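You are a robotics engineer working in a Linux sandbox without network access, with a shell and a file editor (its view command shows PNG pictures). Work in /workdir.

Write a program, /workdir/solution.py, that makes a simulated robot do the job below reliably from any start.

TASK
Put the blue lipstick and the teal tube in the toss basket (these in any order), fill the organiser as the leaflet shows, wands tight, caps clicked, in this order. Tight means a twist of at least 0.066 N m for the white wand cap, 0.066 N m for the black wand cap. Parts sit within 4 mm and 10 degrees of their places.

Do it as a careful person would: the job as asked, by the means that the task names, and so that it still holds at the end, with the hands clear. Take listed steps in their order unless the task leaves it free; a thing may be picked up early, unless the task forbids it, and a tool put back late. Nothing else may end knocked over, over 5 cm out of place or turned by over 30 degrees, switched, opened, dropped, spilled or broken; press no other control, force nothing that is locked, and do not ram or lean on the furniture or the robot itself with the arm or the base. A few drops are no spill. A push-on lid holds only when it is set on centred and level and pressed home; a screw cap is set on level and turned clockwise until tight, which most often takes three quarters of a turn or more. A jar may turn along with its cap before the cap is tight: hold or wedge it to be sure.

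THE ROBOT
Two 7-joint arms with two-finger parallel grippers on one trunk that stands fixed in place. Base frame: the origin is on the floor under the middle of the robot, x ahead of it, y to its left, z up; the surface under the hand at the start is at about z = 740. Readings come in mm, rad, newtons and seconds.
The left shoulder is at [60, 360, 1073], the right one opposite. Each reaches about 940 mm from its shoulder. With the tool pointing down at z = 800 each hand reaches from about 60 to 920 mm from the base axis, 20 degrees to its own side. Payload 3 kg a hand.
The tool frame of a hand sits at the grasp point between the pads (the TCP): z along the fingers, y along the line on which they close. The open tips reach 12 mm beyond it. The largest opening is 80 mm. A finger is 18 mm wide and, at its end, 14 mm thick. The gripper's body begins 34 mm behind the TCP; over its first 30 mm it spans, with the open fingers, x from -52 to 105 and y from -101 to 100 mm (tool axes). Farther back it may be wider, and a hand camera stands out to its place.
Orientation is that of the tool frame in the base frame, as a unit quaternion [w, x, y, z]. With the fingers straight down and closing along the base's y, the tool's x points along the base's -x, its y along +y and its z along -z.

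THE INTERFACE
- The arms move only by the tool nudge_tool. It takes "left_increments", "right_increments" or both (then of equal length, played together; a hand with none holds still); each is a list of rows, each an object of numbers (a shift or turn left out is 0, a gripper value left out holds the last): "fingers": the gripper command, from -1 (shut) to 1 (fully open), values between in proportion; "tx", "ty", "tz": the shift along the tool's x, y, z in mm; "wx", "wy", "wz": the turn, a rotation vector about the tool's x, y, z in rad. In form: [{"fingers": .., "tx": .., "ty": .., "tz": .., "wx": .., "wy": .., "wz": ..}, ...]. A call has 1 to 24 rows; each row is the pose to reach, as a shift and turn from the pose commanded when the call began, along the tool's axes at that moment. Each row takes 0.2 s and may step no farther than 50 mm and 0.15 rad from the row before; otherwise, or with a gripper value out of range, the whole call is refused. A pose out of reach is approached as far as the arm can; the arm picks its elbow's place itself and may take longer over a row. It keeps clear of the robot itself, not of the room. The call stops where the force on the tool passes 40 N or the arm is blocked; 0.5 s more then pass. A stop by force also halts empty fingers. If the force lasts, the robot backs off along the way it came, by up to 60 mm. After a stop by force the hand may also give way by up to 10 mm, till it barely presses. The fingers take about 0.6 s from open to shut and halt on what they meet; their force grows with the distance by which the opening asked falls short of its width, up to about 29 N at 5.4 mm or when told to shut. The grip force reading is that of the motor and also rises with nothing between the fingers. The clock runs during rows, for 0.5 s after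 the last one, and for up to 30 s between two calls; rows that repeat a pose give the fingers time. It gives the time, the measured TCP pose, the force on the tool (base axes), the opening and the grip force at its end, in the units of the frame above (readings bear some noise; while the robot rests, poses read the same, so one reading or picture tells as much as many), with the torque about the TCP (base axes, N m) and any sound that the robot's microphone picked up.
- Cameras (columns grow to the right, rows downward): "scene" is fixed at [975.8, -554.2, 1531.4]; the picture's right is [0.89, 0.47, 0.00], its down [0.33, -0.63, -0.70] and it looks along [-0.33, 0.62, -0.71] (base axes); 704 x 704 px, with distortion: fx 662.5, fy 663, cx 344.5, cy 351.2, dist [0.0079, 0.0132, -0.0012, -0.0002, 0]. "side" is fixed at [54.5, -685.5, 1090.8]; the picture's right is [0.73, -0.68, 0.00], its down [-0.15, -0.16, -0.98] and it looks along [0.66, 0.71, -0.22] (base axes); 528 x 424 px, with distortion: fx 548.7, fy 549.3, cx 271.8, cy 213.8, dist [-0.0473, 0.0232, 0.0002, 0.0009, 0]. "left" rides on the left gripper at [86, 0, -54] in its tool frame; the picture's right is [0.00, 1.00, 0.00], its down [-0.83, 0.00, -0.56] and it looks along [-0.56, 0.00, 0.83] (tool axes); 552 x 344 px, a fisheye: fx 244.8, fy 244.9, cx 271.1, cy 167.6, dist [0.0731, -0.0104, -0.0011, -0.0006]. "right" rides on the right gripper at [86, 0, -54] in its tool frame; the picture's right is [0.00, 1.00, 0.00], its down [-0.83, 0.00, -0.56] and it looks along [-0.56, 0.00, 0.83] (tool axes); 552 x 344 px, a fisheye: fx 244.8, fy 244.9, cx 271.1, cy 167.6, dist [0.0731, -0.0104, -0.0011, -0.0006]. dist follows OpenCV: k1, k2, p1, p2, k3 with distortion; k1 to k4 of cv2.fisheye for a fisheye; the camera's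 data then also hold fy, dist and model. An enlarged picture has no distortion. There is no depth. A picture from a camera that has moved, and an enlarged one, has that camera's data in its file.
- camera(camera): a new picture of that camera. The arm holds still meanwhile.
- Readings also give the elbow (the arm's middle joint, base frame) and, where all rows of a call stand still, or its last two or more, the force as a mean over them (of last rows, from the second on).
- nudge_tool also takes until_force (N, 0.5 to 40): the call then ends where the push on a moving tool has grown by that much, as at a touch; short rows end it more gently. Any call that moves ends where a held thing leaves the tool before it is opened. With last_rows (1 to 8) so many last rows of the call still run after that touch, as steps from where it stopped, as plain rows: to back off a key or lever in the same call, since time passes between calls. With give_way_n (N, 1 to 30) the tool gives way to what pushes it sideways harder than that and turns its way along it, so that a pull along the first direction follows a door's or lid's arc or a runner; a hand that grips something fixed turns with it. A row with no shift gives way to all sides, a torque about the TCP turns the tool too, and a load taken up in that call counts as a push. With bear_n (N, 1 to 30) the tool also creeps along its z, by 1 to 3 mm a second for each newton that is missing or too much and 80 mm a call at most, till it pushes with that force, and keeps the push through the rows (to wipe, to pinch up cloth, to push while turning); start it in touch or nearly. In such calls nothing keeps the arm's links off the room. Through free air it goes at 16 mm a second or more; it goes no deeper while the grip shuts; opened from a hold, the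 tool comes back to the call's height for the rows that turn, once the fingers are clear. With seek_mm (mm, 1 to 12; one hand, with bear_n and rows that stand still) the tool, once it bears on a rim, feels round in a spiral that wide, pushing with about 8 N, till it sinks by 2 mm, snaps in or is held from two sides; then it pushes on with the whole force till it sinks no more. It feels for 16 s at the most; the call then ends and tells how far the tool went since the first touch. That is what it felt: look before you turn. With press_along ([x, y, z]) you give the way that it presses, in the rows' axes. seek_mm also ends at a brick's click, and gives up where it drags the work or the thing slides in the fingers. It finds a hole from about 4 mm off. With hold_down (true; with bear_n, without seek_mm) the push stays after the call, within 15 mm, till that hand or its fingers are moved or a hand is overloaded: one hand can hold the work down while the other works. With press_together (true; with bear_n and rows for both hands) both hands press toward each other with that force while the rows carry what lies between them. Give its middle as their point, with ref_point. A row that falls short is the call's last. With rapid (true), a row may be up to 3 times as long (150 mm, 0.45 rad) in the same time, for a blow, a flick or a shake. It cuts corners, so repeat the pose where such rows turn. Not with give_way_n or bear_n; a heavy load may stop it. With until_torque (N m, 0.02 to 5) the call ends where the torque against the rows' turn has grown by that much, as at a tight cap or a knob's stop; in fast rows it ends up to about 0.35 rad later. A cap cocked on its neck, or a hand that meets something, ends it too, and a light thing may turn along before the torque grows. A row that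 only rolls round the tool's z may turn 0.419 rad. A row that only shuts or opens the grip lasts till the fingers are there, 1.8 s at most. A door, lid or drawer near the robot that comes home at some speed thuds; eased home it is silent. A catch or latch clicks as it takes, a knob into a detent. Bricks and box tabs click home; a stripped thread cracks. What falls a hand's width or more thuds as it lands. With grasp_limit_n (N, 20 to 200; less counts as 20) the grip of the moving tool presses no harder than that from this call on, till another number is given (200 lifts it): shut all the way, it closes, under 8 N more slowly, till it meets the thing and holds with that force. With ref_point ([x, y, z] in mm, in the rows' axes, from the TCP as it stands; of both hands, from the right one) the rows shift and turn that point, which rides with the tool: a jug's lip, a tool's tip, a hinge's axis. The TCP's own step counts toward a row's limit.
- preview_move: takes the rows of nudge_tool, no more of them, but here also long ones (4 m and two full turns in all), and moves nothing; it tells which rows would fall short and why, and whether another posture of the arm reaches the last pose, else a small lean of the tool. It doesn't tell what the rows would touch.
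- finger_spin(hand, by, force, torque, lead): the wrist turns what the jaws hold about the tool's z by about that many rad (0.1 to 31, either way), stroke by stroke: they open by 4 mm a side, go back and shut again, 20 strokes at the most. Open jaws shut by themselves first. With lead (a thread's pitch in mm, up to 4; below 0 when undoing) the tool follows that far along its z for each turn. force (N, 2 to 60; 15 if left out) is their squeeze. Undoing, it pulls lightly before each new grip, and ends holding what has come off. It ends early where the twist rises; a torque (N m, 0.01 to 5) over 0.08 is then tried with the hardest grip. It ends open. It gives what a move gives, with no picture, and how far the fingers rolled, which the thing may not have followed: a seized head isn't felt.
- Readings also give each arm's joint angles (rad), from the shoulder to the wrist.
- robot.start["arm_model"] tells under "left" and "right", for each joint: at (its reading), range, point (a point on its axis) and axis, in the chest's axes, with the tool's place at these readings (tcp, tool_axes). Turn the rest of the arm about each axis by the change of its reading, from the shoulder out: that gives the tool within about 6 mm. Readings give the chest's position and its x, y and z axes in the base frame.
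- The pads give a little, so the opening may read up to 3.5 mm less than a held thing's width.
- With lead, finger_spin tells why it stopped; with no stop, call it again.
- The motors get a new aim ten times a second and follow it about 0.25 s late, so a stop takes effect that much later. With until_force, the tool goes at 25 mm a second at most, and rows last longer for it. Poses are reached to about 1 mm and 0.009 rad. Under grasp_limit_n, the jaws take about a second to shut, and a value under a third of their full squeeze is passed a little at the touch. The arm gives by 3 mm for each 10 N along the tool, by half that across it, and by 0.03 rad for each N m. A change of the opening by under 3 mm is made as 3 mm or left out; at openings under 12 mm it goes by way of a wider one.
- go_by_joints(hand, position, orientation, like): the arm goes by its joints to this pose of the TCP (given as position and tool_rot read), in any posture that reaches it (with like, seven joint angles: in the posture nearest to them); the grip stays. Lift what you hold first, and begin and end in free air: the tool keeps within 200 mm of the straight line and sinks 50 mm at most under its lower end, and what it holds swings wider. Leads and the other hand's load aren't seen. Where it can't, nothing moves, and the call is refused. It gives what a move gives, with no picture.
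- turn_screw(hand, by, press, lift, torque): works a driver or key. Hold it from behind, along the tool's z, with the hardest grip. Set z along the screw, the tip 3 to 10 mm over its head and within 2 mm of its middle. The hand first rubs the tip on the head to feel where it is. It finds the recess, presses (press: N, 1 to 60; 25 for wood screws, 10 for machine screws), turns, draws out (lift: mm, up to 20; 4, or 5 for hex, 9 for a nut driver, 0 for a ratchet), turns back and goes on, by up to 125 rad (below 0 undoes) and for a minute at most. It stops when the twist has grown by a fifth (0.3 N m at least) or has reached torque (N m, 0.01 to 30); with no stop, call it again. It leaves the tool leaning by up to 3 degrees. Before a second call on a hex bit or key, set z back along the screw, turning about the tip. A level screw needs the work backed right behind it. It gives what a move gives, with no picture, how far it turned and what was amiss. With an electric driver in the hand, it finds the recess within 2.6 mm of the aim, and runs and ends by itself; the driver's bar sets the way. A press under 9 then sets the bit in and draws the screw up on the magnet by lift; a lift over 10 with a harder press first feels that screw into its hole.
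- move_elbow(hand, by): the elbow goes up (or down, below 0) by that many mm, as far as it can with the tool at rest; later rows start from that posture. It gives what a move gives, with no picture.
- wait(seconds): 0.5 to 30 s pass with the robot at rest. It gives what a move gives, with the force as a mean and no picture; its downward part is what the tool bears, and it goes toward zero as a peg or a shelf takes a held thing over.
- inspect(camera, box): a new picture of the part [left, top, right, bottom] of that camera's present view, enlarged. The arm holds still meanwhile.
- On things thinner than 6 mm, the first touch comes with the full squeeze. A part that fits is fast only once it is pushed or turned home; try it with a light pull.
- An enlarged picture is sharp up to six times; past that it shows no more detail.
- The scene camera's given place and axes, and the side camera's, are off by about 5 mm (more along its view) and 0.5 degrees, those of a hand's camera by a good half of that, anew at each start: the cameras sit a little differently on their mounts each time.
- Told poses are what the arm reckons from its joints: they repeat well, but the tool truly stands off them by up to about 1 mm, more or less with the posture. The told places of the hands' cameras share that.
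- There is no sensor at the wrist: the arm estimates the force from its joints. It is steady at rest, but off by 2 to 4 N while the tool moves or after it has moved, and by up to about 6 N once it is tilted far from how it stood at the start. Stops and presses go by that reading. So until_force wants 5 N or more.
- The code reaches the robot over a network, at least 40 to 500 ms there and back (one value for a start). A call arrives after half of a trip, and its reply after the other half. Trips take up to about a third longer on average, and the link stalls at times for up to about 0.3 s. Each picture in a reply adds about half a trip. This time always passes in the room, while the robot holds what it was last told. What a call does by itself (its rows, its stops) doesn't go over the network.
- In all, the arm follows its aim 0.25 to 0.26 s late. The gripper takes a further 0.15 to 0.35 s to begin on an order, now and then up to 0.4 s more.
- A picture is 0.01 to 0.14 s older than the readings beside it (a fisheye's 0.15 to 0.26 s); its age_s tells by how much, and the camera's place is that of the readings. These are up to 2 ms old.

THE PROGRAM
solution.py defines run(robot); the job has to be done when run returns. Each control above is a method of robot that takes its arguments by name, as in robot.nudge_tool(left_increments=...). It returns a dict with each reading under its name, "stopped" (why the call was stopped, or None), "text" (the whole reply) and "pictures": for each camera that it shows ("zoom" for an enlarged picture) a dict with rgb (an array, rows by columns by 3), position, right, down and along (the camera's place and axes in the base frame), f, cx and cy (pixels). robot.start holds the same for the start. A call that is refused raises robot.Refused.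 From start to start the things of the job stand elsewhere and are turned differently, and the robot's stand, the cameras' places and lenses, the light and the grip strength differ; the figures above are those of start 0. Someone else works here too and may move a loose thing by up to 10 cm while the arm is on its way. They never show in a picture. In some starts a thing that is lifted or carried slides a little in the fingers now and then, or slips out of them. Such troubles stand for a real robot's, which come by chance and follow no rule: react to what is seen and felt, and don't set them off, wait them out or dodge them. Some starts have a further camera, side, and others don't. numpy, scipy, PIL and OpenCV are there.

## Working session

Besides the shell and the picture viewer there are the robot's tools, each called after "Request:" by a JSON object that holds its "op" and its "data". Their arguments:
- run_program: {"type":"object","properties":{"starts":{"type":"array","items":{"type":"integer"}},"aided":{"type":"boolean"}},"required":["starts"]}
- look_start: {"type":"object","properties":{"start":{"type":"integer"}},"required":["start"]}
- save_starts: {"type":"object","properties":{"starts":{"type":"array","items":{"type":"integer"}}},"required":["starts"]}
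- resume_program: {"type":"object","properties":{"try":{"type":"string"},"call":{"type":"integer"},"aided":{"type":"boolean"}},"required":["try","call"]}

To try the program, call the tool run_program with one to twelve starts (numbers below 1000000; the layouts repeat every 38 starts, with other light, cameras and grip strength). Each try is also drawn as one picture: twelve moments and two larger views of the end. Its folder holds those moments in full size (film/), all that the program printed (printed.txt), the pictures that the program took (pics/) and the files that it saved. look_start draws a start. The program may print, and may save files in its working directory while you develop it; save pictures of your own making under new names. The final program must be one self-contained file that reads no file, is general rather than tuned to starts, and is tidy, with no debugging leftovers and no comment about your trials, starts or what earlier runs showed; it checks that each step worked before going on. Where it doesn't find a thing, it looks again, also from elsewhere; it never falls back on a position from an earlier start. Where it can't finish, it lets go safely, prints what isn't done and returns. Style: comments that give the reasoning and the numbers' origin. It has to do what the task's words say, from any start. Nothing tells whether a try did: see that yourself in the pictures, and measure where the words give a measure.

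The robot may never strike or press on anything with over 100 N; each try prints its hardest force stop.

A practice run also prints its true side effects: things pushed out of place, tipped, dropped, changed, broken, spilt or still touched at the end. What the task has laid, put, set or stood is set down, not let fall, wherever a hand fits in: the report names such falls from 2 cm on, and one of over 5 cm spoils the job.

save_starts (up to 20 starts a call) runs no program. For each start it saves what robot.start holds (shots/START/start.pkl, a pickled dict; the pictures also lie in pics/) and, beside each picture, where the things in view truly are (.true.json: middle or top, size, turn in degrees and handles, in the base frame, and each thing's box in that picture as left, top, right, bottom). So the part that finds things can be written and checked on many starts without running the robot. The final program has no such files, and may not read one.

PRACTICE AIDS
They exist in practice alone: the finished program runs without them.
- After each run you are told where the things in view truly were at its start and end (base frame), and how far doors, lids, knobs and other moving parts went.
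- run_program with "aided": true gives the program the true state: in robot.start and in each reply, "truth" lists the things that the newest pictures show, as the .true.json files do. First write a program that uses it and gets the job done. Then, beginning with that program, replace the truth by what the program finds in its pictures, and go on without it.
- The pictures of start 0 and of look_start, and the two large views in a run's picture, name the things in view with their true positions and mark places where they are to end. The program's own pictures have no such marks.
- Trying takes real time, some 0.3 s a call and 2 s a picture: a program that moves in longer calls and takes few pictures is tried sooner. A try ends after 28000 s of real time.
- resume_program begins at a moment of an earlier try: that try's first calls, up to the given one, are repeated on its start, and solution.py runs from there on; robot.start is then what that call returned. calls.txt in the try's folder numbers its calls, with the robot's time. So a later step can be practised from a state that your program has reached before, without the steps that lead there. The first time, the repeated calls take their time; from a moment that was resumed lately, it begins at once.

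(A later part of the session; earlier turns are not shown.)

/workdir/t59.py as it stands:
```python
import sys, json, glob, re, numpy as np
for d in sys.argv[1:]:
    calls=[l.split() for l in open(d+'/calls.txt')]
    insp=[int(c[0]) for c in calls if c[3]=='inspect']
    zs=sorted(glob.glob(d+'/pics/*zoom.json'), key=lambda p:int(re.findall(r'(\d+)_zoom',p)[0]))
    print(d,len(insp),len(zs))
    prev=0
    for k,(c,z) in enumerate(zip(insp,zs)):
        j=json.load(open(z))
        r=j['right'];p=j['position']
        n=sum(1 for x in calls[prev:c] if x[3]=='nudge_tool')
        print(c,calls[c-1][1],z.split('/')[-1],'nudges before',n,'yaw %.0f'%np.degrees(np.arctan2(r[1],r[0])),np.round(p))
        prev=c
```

View /workdir/v_217.png

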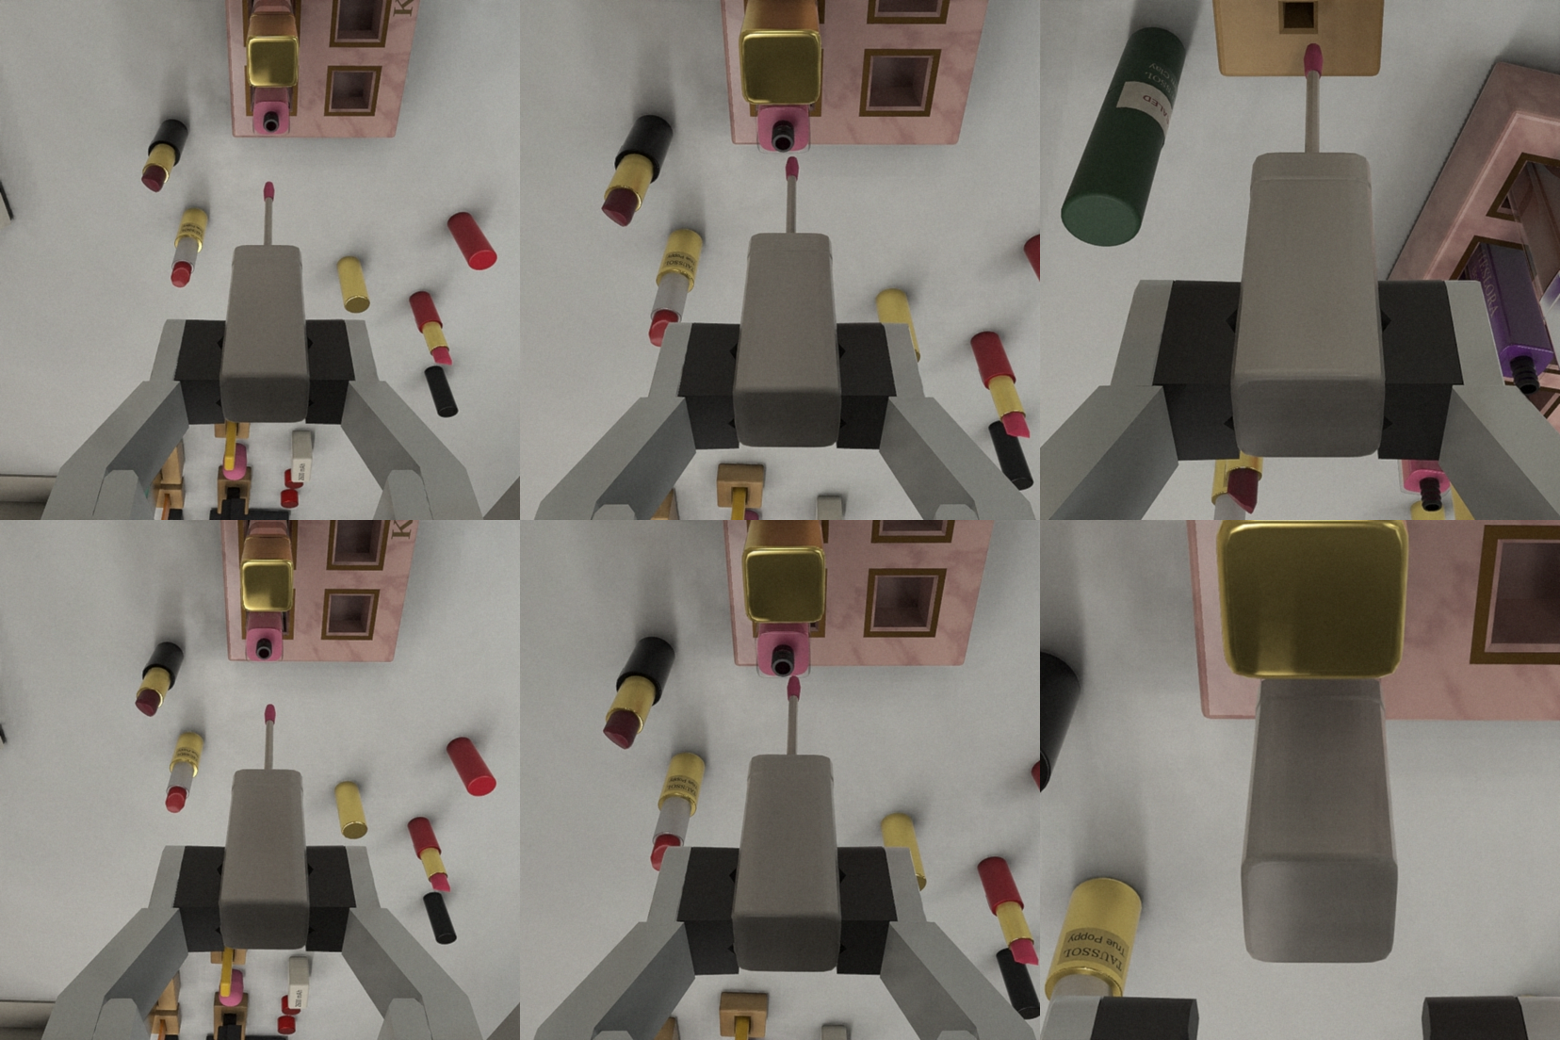

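Request:
{"op": "run_program", "data": {"starts": [223,224,225,226,227,228]}}

```text
start 223: the program ran to its end; ended at 1458 s after 765 calls; force stops 0; side effects: none; picture: runs/041_start223/film.png
truly, at the start (base frame, mm): blue lipstick middle [500.0, 222.0, 770.0], turned -10.0 degrees; toss basket top [621.0, -239.0, 742.0], turned -54.0 degrees; teal tube middle [738.0, 195.0, 781.0], turned -78.0 degrees; marble organiser middle [709.0, 64.0, 755.0], turned -34.0 degrees; gold satin lipstick middle [676.0, 210.0, 774.0], turned 11.0 degrees; black satin lipstick middle [759.0, 327.0, 774.0], turned -11.0 degrees; red satin lipstick middle [628.0, -59.0, 774.0], turned 62.0 degrees; green satin lipstick middle [854.0, 170.0, 778.0], turned -101.0 degrees; pink lip cream middle [623.0, -117.0, 773.0], turned -37.0 degrees; orange lip cream middle [735.0, -78.0, 789.0], turned -128.0 degrees; purple lip cream middle [875.0, -262.0, 773.0], turned 120.0 degrees; brown lip cream middle [787.0, -214.0, 789.0], turned -83.0 degrees; gold lipstick cap middle [801.0, -93.0, 762.0], turned 68.0 degrees; black lipstick cap middle [756.0, 270.0, 762.0], turned 45.0 degrees; red lipstick cap middle [518.0, 122.0, 762.0], turned -16.0 degrees; white wand cap middle [848.0, -150.0, 795.0], turned -85.0 degrees
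truly, at the end (base frame, mm): blue lipstick middle [609.0, -219.0, 772.0], turned 18.0 degrees; toss basket top [621.0, -239.0, 742.0], turned -55.0 degrees; teal tube middle [635.0, -258.0, 783.0], turned -54.0 degrees; marble organiser middle [709.0, 64.0, 755.0], turned -34.0 degrees; gold satin lipstick middle [648.0, 82.0, 784.0], turned -178.0 degrees; black satin lipstick middle [680.0, 59.0, 784.0], turned -36.0 degrees; red satin lipstick middle [715.0, 37.0, 784.0], turned 21.0 degrees; green satin lipstick middle [747.0, 13.0, 788.0], turned -54.0 degrees; pink lip cream middle [673.0, 119.0, 783.0], turned 54.0 degrees; orange lip cream middle [707.0, 97.0, 799.0], turned -124.0 degrees; purple lip cream middle [740.0, 73.0, 783.0], turned -35.0 degrees; brown lip cream middle [774.0, 52.0, 799.0], turned -34.0 degrees; gold lipstick cap middle [648.0, 82.0, 804.0], turned 132.0 degrees; black lipstick cap middle [680.0, 59.0, 804.0], turned -25.0 degrees; red lipstick cap middle [715.0, 37.0, 804.0], turned -28.0 degrees; white wand cap middle [673.0, 119.0, 805.0], turned 55.0 degrees
All is in its place.

start 224: the program ran to its end; ended at 1392 s after 806 calls; force stops 0; side effects: none; picture: runs/041_start224/film.png
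truly, at the start (base frame, mm): blue lipstick middle [679.0, 251.0, 770.0], turned 64.0 degrees; toss basket top [708.0, -315.0, 742.0], turned -90.0 degrees; teal tube middle [743.0, 198.0, 781.0], turned -63.0 degrees; marble organiser middle [707.0, 10.0, 755.0], turned -27.0 degrees; gold satin lipstick middle [460.0, 257.0, 774.0], turned -51.0 degrees; black satin lipstick middle [895.0, 299.0, 774.0], turned 0.0 degrees; red satin lipstick middle [485.0, 59.0, 774.0], turned 14.0 degrees; green satin lipstick middle [681.0, 300.0, 778.0], turned 84.0 degrees; pink lip cream middle [611.0, -167.0, 773.0], turned 153.0 degrees; orange lip cream middle [693.0, -169.0, 789.0], turned -94.0 degrees; purple lip cream middle [879.0, -87.0, 773.0], turned 56.0 degrees; brown lip cream middle [715.0, -113.0, 789.0], turned -73.0 degrees; gold lipstick cap middle [530.0, 264.0, 762.0], turned 16.0 degrees; black lipstick cap middle [800.0, 317.0, 762.0], turned -9.0 degrees; red lipstick cap middle [530.0, 189.0, 762.0], turned 81.0 degrees; white wand cap middle [812.0, -123.0, 795.0], turned -95.0 degrees
truly, at the end (base frame, mm): blue lipstick middle [710.0, -291.0, 772.0], turned -28.0 degrees; toss basket top [708.0, -315.0, 742.0], turned -90.0 degrees; teal tube middle [707.0, -339.0, 783.0], turned -137.0 degrees; marble organiser middle [707.0, 10.0, 755.0], turned -27.0 degrees; gold satin lipstick middle [643.0, 19.0, 784.0], turned -123.0 degrees; black satin lipstick middle [681.0, 2.0, 784.0], turned 54.0 degrees; red satin lipstick middle [715.0, -16.0, 784.0], turned -37.0 degrees; green satin lipstick middle [752.0, -34.0, 788.0], turned 19.0 degrees; pink lip cream middle [665.0, 61.0, 783.0], turned 63.0 degrees; orange lip cream middle [701.0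, 42.0, 799.0], turned -116.0 degrees; purple lip cream middle [737.0, 25.0, 783.0], turned -118.0 degrees; brown lip cream middle [772.0, 7.0, 799.0], turned -26.0 degrees; gold lipstick cap middle [643.0, 19.0, 804.0], turned -47.0 degrees; black lipstick cap middle [681.0, 2.0, 804.0], turned -81.0 degrees; red lipstick cap middle [715.0, -16.0, 804.0], turned 94.0 degrees; white wand cap middle [665.0, 61.0, 805.0], turned 154.0 degrees
All is in its place.

start 225: the program ran to its end; ended at 1432 s after 856 calls; force stops 0; side effects: none; picture: runs/041_start225/film.png
truly, at the start (base frame, mm): blue lipstick middle [569.0, 245.0, 770.0], turned 164.0 degrees; toss basket top [560.0, -147.0, 742.0], turned -115.0 degrees; teal tube middle [841.0, 278.0, 781.0], turned -75.0 degrees; marble organiser middle [625.0, 59.0, 755.0], turned 96.0 degrees; gold satin lipstick middle [800.0, 214.0, 774.0], turned 82.0 degrees; black satin lipstick middle [482.0, 37.0, 774.0], turned 64.0 degrees; red satin lipstick middle [787.0, 108.0, 774.0], turned -127.0 degrees; green satin lipstick middle [708.0, 262.0, 778.0], turned -111.0 degrees; pink lip cream middle [841.0, -130.0, 773.0], turned 79.0 degrees; orange lip cream middle [672.0, -95.0, 789.0], turned -87.0 degrees; purple lip cream middle [512.0, 143.0, 773.0], turned 32.0 degrees; brown lip cream middle [742.0, -33.0, 789.0], turned -115.0 degrees; gold lipstick cap middle [684.0, 406.0, 762.0], turned -73.0 degrees; black lipstick cap middle [815.0, -3.0, 762.0], turned 35.0 degrees; red lipstick cap middle [518.0, 290.0, 762.0], turned 44.0 degrees; white wand cap middle [755.0, -100.0, 795.0], turned -78.0 degrees
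truly, at the end (base frame, mm): blue lipstick middle [570.0, -126.0, 772.0], turned 157.0 degrees; toss basket top [560.0, -147.0, 742.0], turned -115.0 degrees; teal tube middle [549.0, -168.0, 783.0], turned -116.0 degrees; marble organiser middle [625.0, 59.0, 755.0], turned 96.0 degrees; gold satin lipstick middle [651.0, 0.0, 784.0], turned -154.0 degrees; black satin lipstick middle [647.0, 41.0, 784.0], turned -164.0 degrees; red satin lipstick middle [642.0, 81.0, 784.0], turned 152.0 degrees; green satin lipstick middle [640.0, 120.0, 788.0], turned 165.0 degrees; pink lip cream middle [605.0, -4.0, 783.0], turned 5.0 degrees; orange lip cream middle [601.0, 36.0, 799.0], turned 5.0 degrees; purple lip cream middle [597.0, 76.0, 783.0], turned 95.0 degrees; brown lip cream middle [594.0, 116.0, 799.0], turned -84.0 degrees; gold lipstick cap middle [651.0, 0.0, 804.0], turned -43.0 degrees; black lipstick cap middle [647.0, 41.0, 804.0], turned 162.0 degrees; red lipstick cap middle [642.0, 81.0, 804.0], turned 65.0 degrees; white wand cap middle [605.0, -4.0, 805.0], turned 83.0 degrees
All is in its place.

start 226: the program ran to its end; ended at 2339 s after 1088 calls; force stops 1, the hardest at 40 N; side effects: none; picture: runs/041_start226/film.png
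truly, at the start (base frame, mm): blue lipstick middle [553.0, 101.0, 770.0], turned -96.0 degrees; toss basket top [654.0, -323.0, 742.0], turned 170.0 degrees; teal tube middle [719.0, 159.0, 781.0], turned -95.0 degrees; marble organiser middle [694.0, -26.0, 755.0], turned -91.0 degrees; gold satin lipstick middle [651.0, 98.0, 774.0], turned -85.0 degrees; black satin lipstick middle [645.0, 254.0, 774.0], turned 87.0 degrees; red satin lipstick middle [628.0, -160.0, 774.0], turned 171.0 degrees; green satin lipstick middle [773.0, -148.0, 778.0], turned -155.0 degrees; pink lip cream middle [531.0, -112.0, 773.0], turned 16.0 degrees; orange lip cream middle [602.0, -209.0, 789.0], turned -60.0 degrees; purple lip cream middle [779.0, -109.0, 773.0], turned -76.0 degrees; brown lip cream middle [702.0, -163.0, 789.0], turned -82.0 degrees; gold lipstick cap middle [729.0, 249.0, 762.0], turned 122.0 degrees; black lipstick cap middle [580.0, 1.0, 762.0], turned 115.0 degrees; red lipstick cap middle [781.0, 46.0, 762.0], turned -77.0 degrees; white wand cap middle [768.0, -193.0, 795.0], turned -90.0 degrees
truly, at the end (base frame, mm): blue lipstick middle [631.0, -318.0, 772.0], turned -3.0 degrees; toss basket top [654.0, -323.0, 742.0], turned 170.0 degrees; teal tube middle [678.0, -325.0, 783.0], turned -113.0 degrees; marble organiser middle [693.0, -26.0, 755.0], turned -91.0 degrees; gold satin lipstick middle [674.0, 34.0, 784.0], turned -86.0 degrees; black satin lipstick middle [673.0, -5.0, 784.0], turned -48.0 degrees; red satin lipstick middle [674.0, -45.0, 784.0], turned -105.0 degrees; green satin lipstick middle [672.0, -85.0, 788.0], turned -147.0 degrees; pink lip cream middle [721.0, 33.0, 783.0], turned -2.0 degrees; orange lip cream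 middle [720.0, -7.0, 799.0], turned 0.0 degrees; purple lip cream middle [720.0, -47.0, 783.0], turned 0.0 degrees; brown lip cream middle [719.0, -86.0, 799.0], turned -1.0 degrees; gold lipstick cap middle [674.0, 34.0, 804.0], turned 1.0 degrees; black lipstick cap middle [673.0, -5.0, 804.0], turned 102.0 degrees; red lipstick cap middle [674.0, -45.0, 804.0], turned 86.0 degrees; white wand cap middle [721.0, 33.0, 805.0], turned 88.0 degrees
Looking again: the purple lip cream stays 20 mm above its place.
Looking again: the red lipstick slipped out of the fingers.
All is in its place.

start 227: the program ran to its end; ended at 1964 s after 1066 calls; force stops 0; side effects: none; picture: runs/041_start227/film.png
truly, at the start (base frame, mm): blue lipstick middle [724.0, 88.0, 770.0], turned 2.0 degrees; toss basket top [567.0, -281.0, 742.0], turned 173.0 degrees; teal tube middle [665.0, 192.0, 781.0], turned -99.0 degrees; marble organiser middle [595.0, 57.0, 755.0], turned -90.0 degrees; gold satin lipstick middle [655.0, 359.0, 774.0], turned 72.0 degrees; black satin lipstick middle [481.0, 59.0, 774.0], turned -155.0 degrees; red satin lipstick middle [477.0, 134.0, 774.0], turned 95.0 degrees; green satin lipstick middle [758.0, 24.0, 778.0], turned 82.0 degrees; pink lip cream middle [490.0, -117.0, 773.0], turned -66.0 degrees; orange lip cream middle [605.0, -134.0, 789.0], turned -66.0 degrees; purple lip cream middle [434.0, 108.0, 773.0], turned 125.0 degrees; brown lip cream middle [662.0, -116.0, 789.0], turned -92.0 degrees; gold lipstick cap middle [687.0, 42.0, 762.0], turned 164.0 degrees; black lipstick cap middle [700.0, 360.0, 762.0], turned -51.0 degrees; red lipstick cap middle [694.0, 303.0, 762.0], turned 125.0 degrees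; white wand cap middle [714.0, -55.0, 795.0], turned -77.0 degrees
truly, at the end (base frame, mm): blue lipstick middle [545.0, -279.0, 772.0], turned -39.0 degrees; toss basket top [567.0, -281.0, 742.0], turned 173.0 degrees; teal tube middle [591.0, -285.0, 783.0], turned -60.0 degrees; marble organiser middle [595.0, 57.0, 755.0], turned -90.0 degrees; gold satin lipstick middle [574.0, 117.0, 784.0], turned -102.0 degrees; black satin lipstick middle [575.0, 76.0, 784.0], turned -109.0 degrees; red satin lipstick middle [574.0, 37.0, 784.0], turned -155.0 degrees; green satin lipstick middle [576.0, -2.0, 788.0], turned 47.0 degrees; pink lip cream middle [621.0, 117.0, 783.0], turned -90.0 degrees; orange lip cream middle [623.0, 77.0, 799.0], turned 0.0 degrees; purple lip cream middle [621.0, 37.0, 783.0], turned 180.0 degrees; brown lip cream middle [620.0, -5.0, 799.0], turned 0.0 degrees; gold lipstick cap middle [574.0, 117.0, 804.0], turned -33.0 degrees; black lipstick cap middle [575.0, 76.0, 804.0], turned 70.0 degrees; red lipstick cap middle [574.0, 37.0, 804.0], turned 129.0 degrees; white wand cap middle [621.0, 117.0, 805.0], turned 90.0 degrees
Looking again: the green lipstick slipped out of the fingers.
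Looking again: the black cap stays 22 mm above its place.
All is in its place.

start 228: the program ran to its end; ended at 1576 s after 860 calls; force stops 0; side effects: none; picture: runs/041_start228/film.png
truly, at the start (base frame, mm): blue lipstick middle [538.0, 403.0, 770.0], turned 148.0 degrees; toss basket top [708.0, -265.0, 742.0], turned -90.0 degrees; teal tube middle [761.0, 259.0, 781.0], turned -60.0 degrees; marble organiser middle [637.0, 49.0, 755.0], turned -96.0 degrees; gold satin lipstick middle [792.0, 200.0, 774.0], turned -144.0 degrees; black satin lipstick middle [755.0, 411.0, 774.0], turned 113.0 degrees; red satin lipstick middle [540.0, 274.0, 774.0], turned 26.0 degrees; green satin lipstick middle [841.0, 114.0, 778.0], turned 145.0 degrees; pink lip cream middle [813.0, -52.0, 773.0], turned 65.0 degrees; orange lip cream middle [726.0, 45.0, 789.0], turned -82.0 degrees; purple lip cream middle [836.0, -272.0, 773.0], turned 130.0 degrees; brown lip cream middle [750.0, -133.0, 789.0], turned -84.0 degrees; gold lipstick cap middle [543.0, 73.0, 762.0], turned -74.0 degrees; black lipstick cap middle [908.0, 314.0, 762.0], turned 101.0 degrees; red lipstick cap middle [756.0, 323.0, 762.0], turned -19.0 degrees; white wand cap middle [799.0, -143.0, 795.0], turned -87.0 degrees
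truly, at the end (base frame, mm): blue lipstick middle [708.0, -241.0, 772.0], turned 106.0 degrees; toss basket top [708.0, -265.0, 742.0], turned -90.0 degrees; teal tube middle [707.0, -289.0, 783.0], turned -136.0 degrees; marble organiser middle [637.0, 49.0, 755.0], turned -96.0 degrees; gold satin lipstick middle [623.0, 111.0, 784.0], turned 142.0 degrees; black satin lipstick middle [618.0, 72.0, 784.0], turned 163.0 degrees; red satin lipstick middle [614.0, 32.0, 784.0], turned 149.0 degrees; green satin lipstick middle [610.0, -8.0, 788.0], turned 166.0 degrees; pink lip cream middle [670.0, 106.0, 783.0], turned -97.0 degrees; orange lip cream middle [665.0, 66.0, 799.0], turned -96.0 degrees; purple lip cream middle [660.0, 26.0, 783.0], turned 174.0 degrees; brown lip cream middle [656.0, -13.0, 799.0], turned -7.0 degrees; gold lipstick cap middle [623.0, 111.0, 804.0], turned -72.0 degrees; black lipstick cap middle [618.0, 72.0, 804.0], turned 56.0 degrees; red lipstick cap middle [614.0, 32.0, 804.0], turned -15.0 degrees; white wand cap middle [670.0, 106.0, 805.0], turned 84.0 degrees
All is in its place.
```

```bash
cd /workdir && python t59.py runs/041_start225 | sed -n 36,100p
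```

```text
271 490.0 309_zoom.json nudges before 1 yaw -174 [603.  30. 924.]
283 504.3 322_zoom.json nudges before 10 yaw -174 [604.  31. 930.]
286 508.7 325_zoom.json nudges before 1 yaw 150 [ 712. -173.  945.]
290 514.8 329_zoom.json nudges before 2 yaw -168 [ 774. -184.  918.]
298 526.3 338_zoom.json nudges before 5 yaw -174 [ 614.  -90. 1001.]
302 532.7 342_zoom.json nudges before 1 yaw -174 [614. -88. 960.]
315 551.1 356_zoom.json nudges before 10 yaw -174 [615. -88. 936.]
319 555.2 360_zoom.json nudges before 2 yaw -175 [613. -90. 932.]
334 577.6 376_zoom.json nudges before 11 yaw 95 [521. -12. 934.]
338 585.0 380_zoom.json nudges before 2 yaw -175 [614. -90. 930.]
352 607.1 395_zoom.json nudges before 11 yaw 96 [521. -13. 933.]
356 614.1 399_zoom.json nudges before 2 yaw -174 [616. -89. 930.]
371 637.9 414_zoom.json nudges before 11 yaw 95 [522. -11. 933.]
375 645.6 419_zoom.json nudges before 2 yaw -174 [616. -89. 929.]
389 668.0 433_zoom.json nudges before 11 yaw 94 [520. -10. 931.]
393 675.2 438_zoom.json nudges before 2 yaw -175 [615. -88. 929.]
408 697.6 453_zoom.json nudges before 11 yaw 94 [520. -10. 931.]
412 704.6 457_zoom.json nudges before 2 yaw -176 [613. -88. 929.]
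426 727.1 472_zoom.json nudges before 11 yaw 95 [522. -11. 930.]
430 734.0 476_zoom.json nudges before 2 yaw -176 [612. -88. 929.]
445 756.3 492_zoom.json nudges before 11 yaw 172 [594. -89. 930.]
448 760.9 495_zoom.json nudges before 1 yaw 150 [ 719. -218.  944.]
453 768.1 500_zoom.json nudges before 2 yaw -168 [ 785. -227.  918.]
461 780.0 508_zoom.json nudges before 5 yaw -174 [608. -10. 998.]
465 786.1 512_zoom.json nudges before 1 yaw -174 [608. -10. 960.]
478 804.5 526_zoom.json nudges before 10 yaw -174 [608. -10. 934.]
483 809.6 531_zoom.json nudges before 2 yaw -175 [607. -10. 930.]
498 832.0 547_zoom.json nudges before 11 yaw 94 [515.  69. 934.]
502 839.3 551_zoom.json nudges before 2 yaw -175 [606. -10. 931.]
517 862.4 566_zoom.json nudges before 11 yaw 94 [513.  70. 932.]
521 869.7 570_zoom.json nudges before 2 yaw -175 [606. -10. 929.]
536 892.4 586_zoom.json nudges before 11 yaw 94 [513.  70. 933.]
540 899.5 590_zoom.json nudges before 2 yaw -176 [606.  -9. 930.]
554 921.2 605_zoom.json nudges before 11 yaw 94 [514.  70. 931.]
558 928.4 609_zoom.json nudges before 2 yaw -175 [606. -10. 929.]
572 952.2 623_zoom.json nudges before 11 yaw 95 [513.  68. 931.]
576 959.5 627_zoom.json nudges before 2 yaw -175 [607.  -9. 928.]
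590 981.9 642_zoom.json nudges before 11 yaw 95 [514.  69. 930.]
595 990.1 647_zoom.json nudges before 2 yaw -175 [607.  -9. 928.]
610 1012.0 662_zoom.json nudges before 11 yaw -176 [605.  -9. 931.]
614 1023.8 667_zoom.json nudges before 2 yaw 30 [757. 286. 944.]
620 1038.8 673_zoom.json nudges before 4 yaw -63 [868. 246. 902.]
628 1052.7 681_zoom.json nudges before 5 yaw 65 [584.  34. 986.]
631 1059.3 684_zoom.json nudges before 1 yaw 66 [582.  31. 903.]
644 1075.8 697_zoom.json nudges before 10 yaw 65 [583.  31. 914.]
648 1088.1 702_zoom.json nudges before 2 yaw 0 [486. 123. 944.]
652 1096.1 706_zoom.json nudges before 2 yaw -36 [519.  87. 912.]
661 1110.5 715_zoom.json nudges before 6 yaw 96 [ 584.   33. 1002.]
664 1117.5 718_zoom.json nudges before 1 yaw 96 [585.  34. 918.]
676 1133.5 730_zoom.json nudges before 10 yaw 96 [586.  36. 927.]
682 1149.0 737_zoom.json nudges before 3 yaw 30 [715. 228. 908.]
687 1157.4 742_zoom.json nudges before 2 yaw 18 [756. 204. 828.]
695 1170.0 750_zoom.json nudges before 5 yaw -64 [771. 143. 912.]
698 1180.4 753_zoom.json nudges before 1 yaw -64 [734. 123. 825.]
711 1197.1 766_zoom.json nudges before 10 yaw -64 [734. 125. 839.]
714 1204.6 770_zoom.json nudges before 1 yaw 30 [666. 335. 943.]
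719 1212.2 775_zoom.json nudges before 2 yaw 9 [694. 350. 887.]
727 1224.3 783_zoom.json nudges before 5 yaw -74 [737. 147. 982.]
730 1232.2 786_zoom.json nudges before 1 yaw -74 [727. 144. 893.]
742 1247.0 798_zoom.json nudges before 10 yaw -74 [727. 145. 898.]
745 1254.6 801_zoom.json nudges before 1 yaw 60 [609. 447. 944.]
749 1260.8 805_zoom.json nudges before 2 yaw 45 [622. 466. 862.]
757 1272.5 814_zoom.json nudges before 5 yaw 75 [566.  21. 958.]
761 1277.7 818_zoom.json nudges before 1 yaw 76 [569.  21. 921.]
776 1298.2 833_zoom.json nudges before 13 yaw 76 [571.  20. 908.]
```

```bash
cd /workdir && python t59.py runs/041_start226 | sed -n 1,175p | awk '{print}' | cut -c1-90
```

```text
runs/041_start226 132 132
48 95.7 063_zoom.json nudges before 21 yaw 48 [625.  28. 994.]
51 101.7 067_zoom.json nudges before 1 yaw 117 [ 646. -131. 1056.]
54 106.4 071_zoom.json nudges before 1 yaw 118 [ 581.   -8. 1054.]
57 112.4 075_zoom.json nudges before 1 yaw -172 [ 701. -115.  995.]
61 125.7 081_zoom.json nudges before 2 yaw -11 [702.  67. 993.]
64 131.8 084_zoom.json nudges before 1 yaw 58 [ 574.  -34. 1053.]
67 136.6 088_zoom.json nudges before 1 yaw 59 [ 647.   86. 1054.]
70 142.7 092_zoom.json nudges before 1 yaw 129 [618. -73. 994.]
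73 179.4 096_zoom.json nudges before 1 yaw 30 [709. 173. 911.]
78 191.5 102_zoom.json nudges before 2 yaw 85 [688.  52. 847.]
92 223.8 118_zoom.json nudges before 10 yaw -71 [540.  42. 849.]
95 231.9 122_zoom.json nudges before 1 yaw 30 [678. 230. 944.]
100 247.5 128_zoom.json nudges before 3 yaw 176 [713.  58. 851.]
109 265.7 138_zoom.json nudges before 5 yaw 159 [ 615. -487.  927.]
116 287.7 146_zoom.json nudges before 5 yaw 150 [ 612. -395.  944.]
120 298.4 151_zoom.json nudges before 2 yaw 30 [510. 174. 943.]
125 312.4 156_zoom.json nudges before 3 yaw 144 [504.  31. 881.]
133 327.7 165_zoom.json nudges before 5 yaw -121 [ 707. -360.  972.]
140 347.2 173_zoom.json nudges before 5 yaw 150 [ 612. -394.  945.]
143 352.8 177_zoom.json nudges before 1 yaw 150 [ 489. -185.  944.]
148 366.5 182_zoom.json nudges before 3 yaw 14 [510. -28. 884.]
156 380.9 191_zoom.json nudges before 5 yaw -0 [722. 118. 972.]
159 388.7 194_zoom.json nudges before 1 yaw -1 [722. 119. 885.]
172 409.5 208_zoom.json nudges before 10 yaw -1 [722. 120. 896.]
176 420.9 213_zoom.json nudges before 2 yaw 150 [ 559. -282.  945.]
180 428.4 217_zoom.json nudges before 2 yaw 120 [ 528. -252.  917.]
188 442.9 226_zoom.json nudges before 5 yaw 179 [ 719.  -92. 1010.]
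191 450.4 229_zoom.json nudges before 1 yaw 180 [721. -91. 924.]
203 469.1 242_zoom.json nudges before 10 yaw 179 [719. -90. 930.]
206 484.8 245_zoom.json nudges before 1 yaw 150 [ 738. -182.  944.]
210 502.3 250_zoom.json nudges before 2 yaw 122 [ 708. -152.  886.]
218 516.7 258_zoom.json nudges before 5 yaw 179 [ 720. -131.  982.]
221 524.9 262_zoom.json nudges before 1 yaw 180 [ 720. -131.  896.]
282 618.7 326_zoom.json nudges before 57 yaw -171 [ 476. -205.  888.]
285 623.4 329_zoom.json nudges before 1 yaw 180 [ 460. -204.  944.]
331 740.4 378_zoom.json nudges before 20 yaw 180 [ 463. -211.  946.]
335 747.6 382_zoom.json nudges before 2 yaw -170 [ 479. -215.  877.]
343 761.5 390_zoom.json nudges before 5 yaw 180 [ 720. -144.  974.]
346 769.7 393_zoom.json nudges before 1 yaw 179 [ 720. -135.  886.]
359 790.8 407_zoom.json nudges before 10 yaw 179 [ 720. -135.  890.]
362 796.3 410_zoom.json nudges before 1 yaw 150 [ 659. -236.  945.]
366 803.8 414_zoom.json nudges before 2 yaw 99 [ 618. -175.  917.]
374 819.0 423_zoom.json nudges before 5 yaw 179 [ 720. -172. 1010.]
378 828.4 427_zoom.json nudges before 1 yaw 179 [ 718. -172.  922.]
390 847.6 439_zoom.json nudges before 10 yaw 179 [ 718. -172.  929.]
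393 852.9 442_zoom.json nudges before 1 yaw 150 [ 725. -267.  945.]
397 860.9 446_zoom.json nudges before 2 yaw -179 [ 771. -282.  910.]
405 875.3 455_zoom.json nudges before 5 yaw 179 [720. -64. 990.]
408 881.8 458_zoom.json nudges before 1 yaw 179 [720. -55. 952.]
420 903.0 470_zoom.json nudges before 10 yaw 179 [718. -54. 928.]
425 909.8 476_zoom.json nudges before 2 yaw 179 [719. -60. 916.]
440 938.4 491_zoom.json nudges before 11 yaw 89 [626.  35. 916.]
445 948.5 496_zoom.json nudges before 2 yaw 180 [722. -60. 914.]
459 976.4 511_zoom.json nudges before 11 yaw 90 [626.  36. 918.]
464 986.6 516_zoom.json nudges before 2 yaw -180 [723. -59. 914.]
478 1013.4 531_zoom.json nudges before 11 yaw 90 [626.  36. 916.]
482 1022.2 535_zoom.json nudges before 2 yaw -180 [722. -51. 930.]
497 1050.8 550_zoom.json nudges before 11 yaw 91 [635.  34. 931.]
501 1059.5 554_zoom.json nudges before 2 yaw -177 [726. -51. 928.]
515 1086.7 569_zoom.json nudges before 11 yaw 92 [635.  33. 930.]
519 1095.6 573_zoom.json nudges before 2 yaw -178 [726. -51. 928.]
533 1123.7 588_zoom.json nudges before 11 yaw 93 [635.  32. 930.]
537 1132.4 592_zoom.json nudges before 2 yaw -175 [729. -50. 929.]
552 1160.6 607_zoom.json nudges before 11 yaw 178 [717. -49. 931.]
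555 1166.6 610_zoom.json nudges before 1 yaw 150 [ 724. -311.  944.]
559 1174.6 614_zoom.json nudges before 2 yaw 91 [ 683. -236.  917.]
567 1190.6 623_zoom.json nudges before 5 yaw 179 [ 721. -130. 1000.]
571 1199.0 627_zoom.json nudges before 1 yaw 180 [ 720. -129.  960.]
583 1220.9 639_zoom.json nudges before 10 yaw 179 [ 720. -129.  934.]
587 1226.5 643_zoom.json nudges before 2 yaw 179 [ 720. -129.  931.]
601 1253.8 658_zoom.json nudges before 11 yaw 89 [635. -41. 932.]
605 1262.7 662_zoom.json nudges before 2 yaw 179 [ 718. -131.  931.]
620 1291.7 677_zoom.json nudges before 11 yaw 89 [634. -43. 934.]
625 1301.7 682_zoom.json nudges before 2 yaw 179 [ 720. -131.  930.]
640 1329.3 698_zoom.json nudges before 11 yaw 91 [634. -46. 932.]
644 1338.0 702_zoom.json nudges before 2 yaw -179 [ 722. -131.  930.]
659 1366.8 717_zoom.json nudges before 11 yaw 92 [634. -47. 931.]
663 1375.5 721_zoom.json nudges before 2 yaw -178 [ 724. -131.  929.]
678 1404.2 737_zoom.json nudges before 11 yaw 93 [633. -49. 931.]
682 1412.7 741_zoom.json nudges before 2 yaw -177 [ 727. -131.  929.]
700 1448.3 759_zoom.json nudges before 15 yaw 88 [634. -42. 930.]
704 1461.2 764_zoom.json nudges before 2 yaw 30 [609. 170. 944.]
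711 1479.4 771_zoom.json nudges before 4 yaw -108 [712.  77. 914.]
719 1493.3 779_zoom.json nudges before 5 yaw -111 [734.  13. 999.]
722 1501.0 782_zoom.json nudges before 1 yaw -111 [734.  13. 913.]
734 1520.5 794_zoom.json nudges before 10 yaw -110 [734.  13. 926.]
739 1536.6 800_zoom.json nudges before 3 yaw 30 [603. 328. 943.]
744 1546.6 805_zoom.json nudges before 2 yaw 36 [610. 304. 913.]
752 1563.1 813_zoom.json nudges before 5 yaw -91 [ 736.   -6. 1003.]
755 1571.0 816_zoom.json nudges before 1 yaw -90 [738.  -8. 916.]
768 1591.9 829_zoom.json nudges before 10 yaw -90 [738.  -7. 925.]
773 1608.2 834_zoom.json nudges before 3 yaw 150 [ 585. -232.  945.]
779 1626.2 841_zoom.json nudges before 3 yaw 81 [ 532. -142.  825.]
836 1751.8 899_zoom.json nudges before 27 yaw 150 [ 631. -122.  946.]
839 1757.6 902_zoom.json nudges before 1 yaw -150 [ 718. -121.  945.]
842 1764.8 905_zoom.json nudges before 1 yaw 90 [588. -46. 944.]
845 1770.7 908_zoom.json nudges before 1 yaw 30 [632.  28. 945.]
848 1782.5 911_zoom.json nudges before 1 yaw 150 [ 586. -233.  945.]
851 1788.0 914_zoom.json nudges before 1 yaw -150 [ 673. -235.  944.]
854 1795.2 918_zoom.json nudges before 1 yaw 90 [ 544. -160.  946.]
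858 1805.2 922_zoom.json nudges before 2 yaw -90 [ 715. -159.  944.]
861 1834.5 925_zoom.json nudges before 1 yaw 150 [ 615. -279.  945.]
866 1852.1 930_zoom.json nudges before 2 yaw 33 [ 604. -123.  838.]
879 1884.2 943_zoom.json nudges before 10 yaw -90 [ 545. -138.  843.]
882 1899.5 947_zoom.json nudges before 1 yaw 150 [ 407. -213.  944.]
888 1919.5 953_zoom.json nudges before 4 yaw -90 [ 445. -138.  884.]
901 1953.5 966_zoom.json nudges before 9 yaw -51 [534. -72. 815.]
909 1976.5 974_zoom.json nudges before 4 yaw 150 [ 407. -215.  944.]
915 1992.7 980_zoom.json nudges before 4 yaw -51 [530. -74. 827.]
924 2011.2 990_zoom.json nudges before 6 yaw 109 [ 503. -107.  913.]
927 2022.5 993_zoom.json nudges before 1 yaw 109 [578. -82. 826.]
946 2051.5 1012_zoom.json nudges before 17 yaw 109 [577. -81. 840.]
952 2073.3 1018_zoom.json nudges before 3 yaw 150 [ 732. -221.  945.]
956 2083.8 1022_zoom.json nudges before 2 yaw 81 [ 686. -131.  888.]
964 2097.2 1030_zoom.json nudges before 5 yaw 89 [574. -84. 987.]
967 2106.3 1034_zoom.json nudges before 1 yaw 89 [584. -83. 898.]
979 2125.0 1046_zoom.json nudges before 10 yaw 89 [584. -82. 900.]
983 2137.2 1050_zoom.json nudges before 2 yaw 30 [688. 322. 944.]
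988 2145.3 1055_zoom.json nudges before 2 yaw 36 [680. 318. 863.]
996 2161.2 1063_zoom.json nudges before 5 yaw -90 [762.  34. 959.]
999 2166.5 1066_zoom.json nudges before 1 yaw -91 [760.  31. 923.]
1014 2191.7 1081_zoom.json nudges before 13 yaw -91 [762.  31. 907.]
1017 2200.4 1084_zoom.json nudges before 1 yaw -0 [581.  87. 945.]
1022 2211.7 1089_zoom.json nudges before 2 yaw 63 [504.  40. 862.]
1030 2224.6 1098_zoom.json nudges before 5 yaw 50 [610.  51. 963.]
1033 2230.2 1101_zoom.json nudges before 1 yaw 50 [609.  49. 924.]
1049 2257.9 1117_zoom.json nudges before 13 yaw 49 [612.  47. 907.]
1052 2265.8 1120_zoom.json nudges before 1 yaw 0 [451.  97. 943.]
1057 2281.1 1125_zoom.json nudges before 3 yaw 180 [451. -76. 864.]
1065 2294.6 1133_zoom.json nudges before 5 yaw 139 [ 618. -110.  962.]
1069 2301.8 1137_zoom.json nudges before 1 yaw 139 [ 619. -110.  924.]
1084 2327.2 1152_zoom.json nudges before 13 yaw 140 [ 620. -110.  908.]
```

```bash
cd /workdir && cat > tile.py <<'EOF'
import sys,glob
from PIL import Image, ImageDraw
out=sys.argv[1]; d=sys.argv[2]; fs=sys.argv[3:]
ims=[]
for f in fs:
    p=glob.glob(f'{d}/pics/{f}_*.png')[0]
    i=Image.open(p).convert('RGB'); H=500
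    i=i.resize((int(i.width*H/i.height),H)); ImageDraw.Draw(i).text((5,5),f,fill=(255,255,0)); ims.append(i)
rows=[ims[k:k+3] for k in range(0,len(ims),3)]
o=Image.new('RGB',(max(sum(i.width for i in r) for r in rows),500*len(rows)))
for k,r in enumerate(rows):
    x=0
    for i in r: o.paste(i,(x,k*500)); x+=i.width
o.save(out)
EOF
python tile.py v_226.png runs/041_start226 250 258 262 326 390 393; sed -n 219,283p runs/041_start226/calls.txt | awk '{printf "%s:%s:%s ", $1,$2,substr($4,1,1)}'; echo; python t59.py runs/041_start227 | tail -32
```

```text
219:522.9:n 220:524.4:w 221:524.9:i 222:528.3:n 223:529.7:n 224:531.0:n 225:532.4:n 226:533.7:n 227:535.0:n 228:536.2:n 229:537.6:n 230:538.9:n 231:540.3:n 232:541.4:n 233:542.8:n 234:544.2:n 235:545.3:n 236:546.8:n 237:548.1:n 238:549.4:n 239:550.6:n 240:552.3:n 241:553.4:n 242:554.8:n 243:556.1:n 244:557.5:n 245:558.8:n 246:560.0:n 247:561.4:n 248:562.8:n 249:564.1:n 250:565.4:n 251:567.0:n 252:568.2:n 253:569.4:n 254:571.1:n 255:572.5:n 256:573.8:n 257:574.9:n 258:576.4:n 259:578.1:n 260:579.4:n 261:581.0:n 262:582.3:n 263:583.6:n 264:584.9:n 265:586.1:n 266:587.6:n 267:588.9:n 268:590.3:n 269:591.4:n 270:593.1:n 271:594.4:n 272:595.5:n 273:597.0:w 274:598.4:w 275:601.5:n 276:604.8:n 277:609.8:n 278:613.1:n 279:615.1:n 280:616.8:n 281:618.3:w 282:618.7:i 283:621.5:n 
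753 1384.0 813_zoom.json nudges before 2 yaw 120 [597. -41. 943.]
756 1412.0 817_zoom.json nudges before 1 yaw 60 [620.  63. 943.]
761 1429.1 822_zoom.json nudges before 2 yaw -59 [797.  80. 838.]
773 1451.2 834_zoom.json nudges before 9 yaw -90 [549.   0. 841.]
776 1463.8 837_zoom.json nudges before 1 yaw -0 [431.  86. 944.]
782 1482.6 843_zoom.json nudges before 4 yaw -99 [431.  -5. 882.]
795 1514.6 857_zoom.json nudges before 9 yaw -140 [497. -81. 812.]
802 1531.6 864_zoom.json nudges before 4 yaw 180 [429. -87. 945.]
806 1539.1 868_zoom.json nudges before 2 yaw -131 [498. -62. 888.]
814 1552.9 876_zoom.json nudges before 5 yaw 100 [475. -21. 982.]
817 1561.0 879_zoom.json nudges before 1 yaw 100 [487. -18. 896.]
829 1576.2 892_zoom.json nudges before 10 yaw 100 [488. -18. 902.]
833 1589.4 896_zoom.json nudges before 2 yaw 30 [643. 116. 943.]
837 1599.8 900_zoom.json nudges before 2 yaw -72 [778.  73. 839.]
847 1616.9 910_zoom.json nudges before 6 yaw 90 [455. 115. 933.]
850 1623.4 913_zoom.json nudges before 1 yaw 90 [475. 116. 896.]
866 1646.3 929_zoom.json nudges before 13 yaw 90 [474. 116. 882.]
869 1653.0 933_zoom.json nudges before 1 yaw 30 [656. 434. 942.]
874 1660.5 938_zoom.json nudges before 2 yaw 27 [660. 436. 863.]
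882 1672.8 946_zoom.json nudges before 5 yaw 90 [489.  77. 963.]
886 1678.7 950_zoom.json nudges before 1 yaw 90 [487.  76. 924.]
951 1761.8 1016_zoom.json nudges before 60 yaw 30 [397.  64. 866.]
995 1847.2 1061_zoom.json nudges before 18 yaw -180 [440. -98. 945.]
999 1855.3 1065_zoom.json nudges before 2 yaw 153 [403. -87. 864.]
1007 1868.4 1073_zoom.json nudges before 5 yaw -90 [660.  77. 962.]
1011 1873.9 1077_zoom.json nudges before 1 yaw -89 [662.  78. 925.]
1026 1895.2 1092_zoom.json nudges before 13 yaw -90 [662.  76. 910.]
1031 1909.7 1097_zoom.json nudges before 3 yaw 30 [650. 377. 943.]
1035 1916.1 1101_zoom.json nudges before 2 yaw 36 [643. 373. 863.]
1043 1927.7 1109_zoom.json nudges before 5 yaw 40 [519. 101. 960.]
1046 1932.1 1113_zoom.json nudges before 1 yaw 41 [516. 104. 925.]
1062 1954.6 1129_zoom.json nudges before 13 yaw 40 [516. 104. 908.]
```

View /workdir/v_226.png

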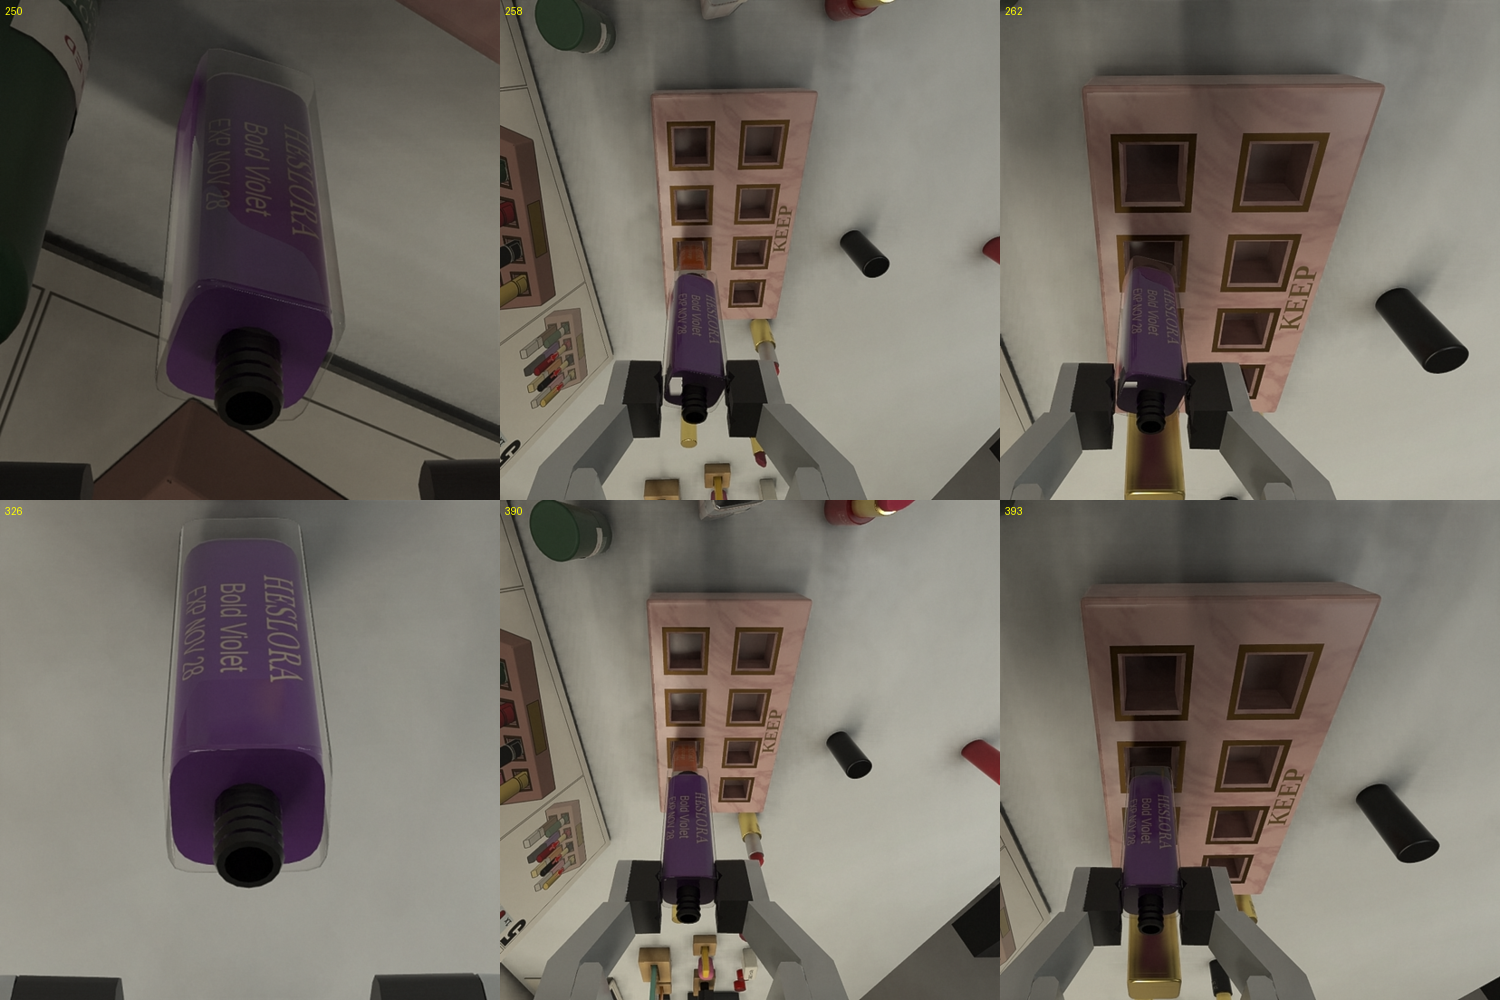

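```bash
cd /workdir && grep -n "def grasp" -B22 -A40 solution.py; python tile.py v_227.png runs/041_start227 938 946 950 1016 1073 1077
```

```text
1148-        return View(picture, (self.pose.position, self.axes, self.gap), self.white, self.mount)
1149-
1150-    def look(self):
1151-        self.settle()
1152-        return self.view(self.robot.camera(camera=self.hand)['pictures'][self.hand])
1153-
1154-    def zoom(self, points, margin=12):
1155-        """An enlarged picture of the points; a box under a sixth of the picture adds no detail."""
1156-        self.settle()
1157-        self.lens.remount(self.mount)
1158-        pixels = self.lens.project(self.lens.tool[0] + (points - self.pose.position) @ self.axes @ self.lens.tool[1].T)
1159-        size = np.array(self.lens.picture['rgb'].shape[1::-1])
1160-        pixels = np.clip(pixels, 0, size)
1161-        half = int(np.clip(np.ptp(pixels, axis=0).max() / 2 + margin, size[0] / 12, size[1] / 2 - 1))
1162-        u, v = np.clip((pixels.min(0) + pixels.max(0)) / 2, half, size - half).astype(int).tolist()
1163-        box = [u - half, v - half, u + half, v + half]
1164-        return self.view(self.robot.inspect(camera=self.hand, box=box)['pictures']['zoom'])
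1165-
1166-    def load(self):
1167-        """The held thing in the base frame."""
1168-        return Body(self.held.name, self.pose.position + self.axes @ self.held.foot, self.axes @ self.held.axes)
1169-
1170:    def grasp(self, body):
1171-        """Notes a thing that the jaws have shut on, and tells whether they are on its flats. They
1172-        centre it, and in that case have turned it square. The pads give by up to 2.5 mm."""
1173-        up, foot = body.axes[:, 2] @ self.axes, (body.foot - self.pose.position) @ self.axes
1174-        grip, square = -foot @ up, abs(self.gap - body.kind.width) < 2.5 or not body.kind.period
1175-        axes = Pose(None, 0, tilt_for(up)).axes.T if square else self.axes.T @ body.axes
1176-        self.held, self.slid = Body(body.name, (foot + grip * up) * (1, 0, 1) - grip * axes[:, 2], axes), 0.0
1177-        return square
1178-
1179-    def hold(self, body):
1180-        self.slid = max(0.0, self.slid + (self.load().foot - body.foot) @ body.axes[:, 2])
1181-        self.held = Body(body.name, (body.foot - self.pose.position) @ self.axes, self.axes.T @ body.axes)
1182-
1183-
1184-# ----------------------------------------------------------------------------- planning
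1185-# Where a thing is to go: the name of what takes it (None for the table), the place of its
1186-# foot, its yaw (None if any will do), the height of its foot as it enters, and its lean.
1187-class Goal(namedtuple('Goal', 'base foot yaw entry lean', defaults=[0])):
1188-    def body(self, name):
1189-        """The thing as it rests there."""
1190-        return resting(name, (*self.foot[:2], TABLE) if self.lean else self.foot, self.yaw or 0, self.lean > 0)
1191-
1192-
1193-Plan = namedtuple('Plan', 'cost arm pose')
1194-NO_PLAN = Plan(math.inf, None, None)
1195-TILTS = (0, 5, 10, -10, 15, 20, -20, 25, -25, 30, -30, 35, -35, 40, -40, 47, -47)
1196-HARD = 8                      # a plan that costs more than this is worth clearing the way for
1197-EYE = np.array([86, 0, -54])  # the hand camera in tool axes
1198-FOREARM = np.array([[(-70, -120, -200), (150, 120, 70)]])  # a box round the wrist and the forearm's end
1199-RELEASE = 5                   # the fingers open this much wider than the thing to let it go
1200-REGRIP = 8                    # and this much to come down on a wand between its neighbours
1201-SEAT = 15.7                   # a wand's tip over its bottle's foot, when set on but not screwed
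1202-PULL = 46                     # the organiser may be moved by up to 50 mm
1203-SCREW_GRIP = 84               # high on the cap, so that only the fingers' slim ends pass its neighbours
1204-
1205-
1206-def cheapest(plans):
1207-    return min((NO_PLAN, *plans), key=lambda plan: plan.cost)
1208-
1209-
1210-def opening(body, pose):
```

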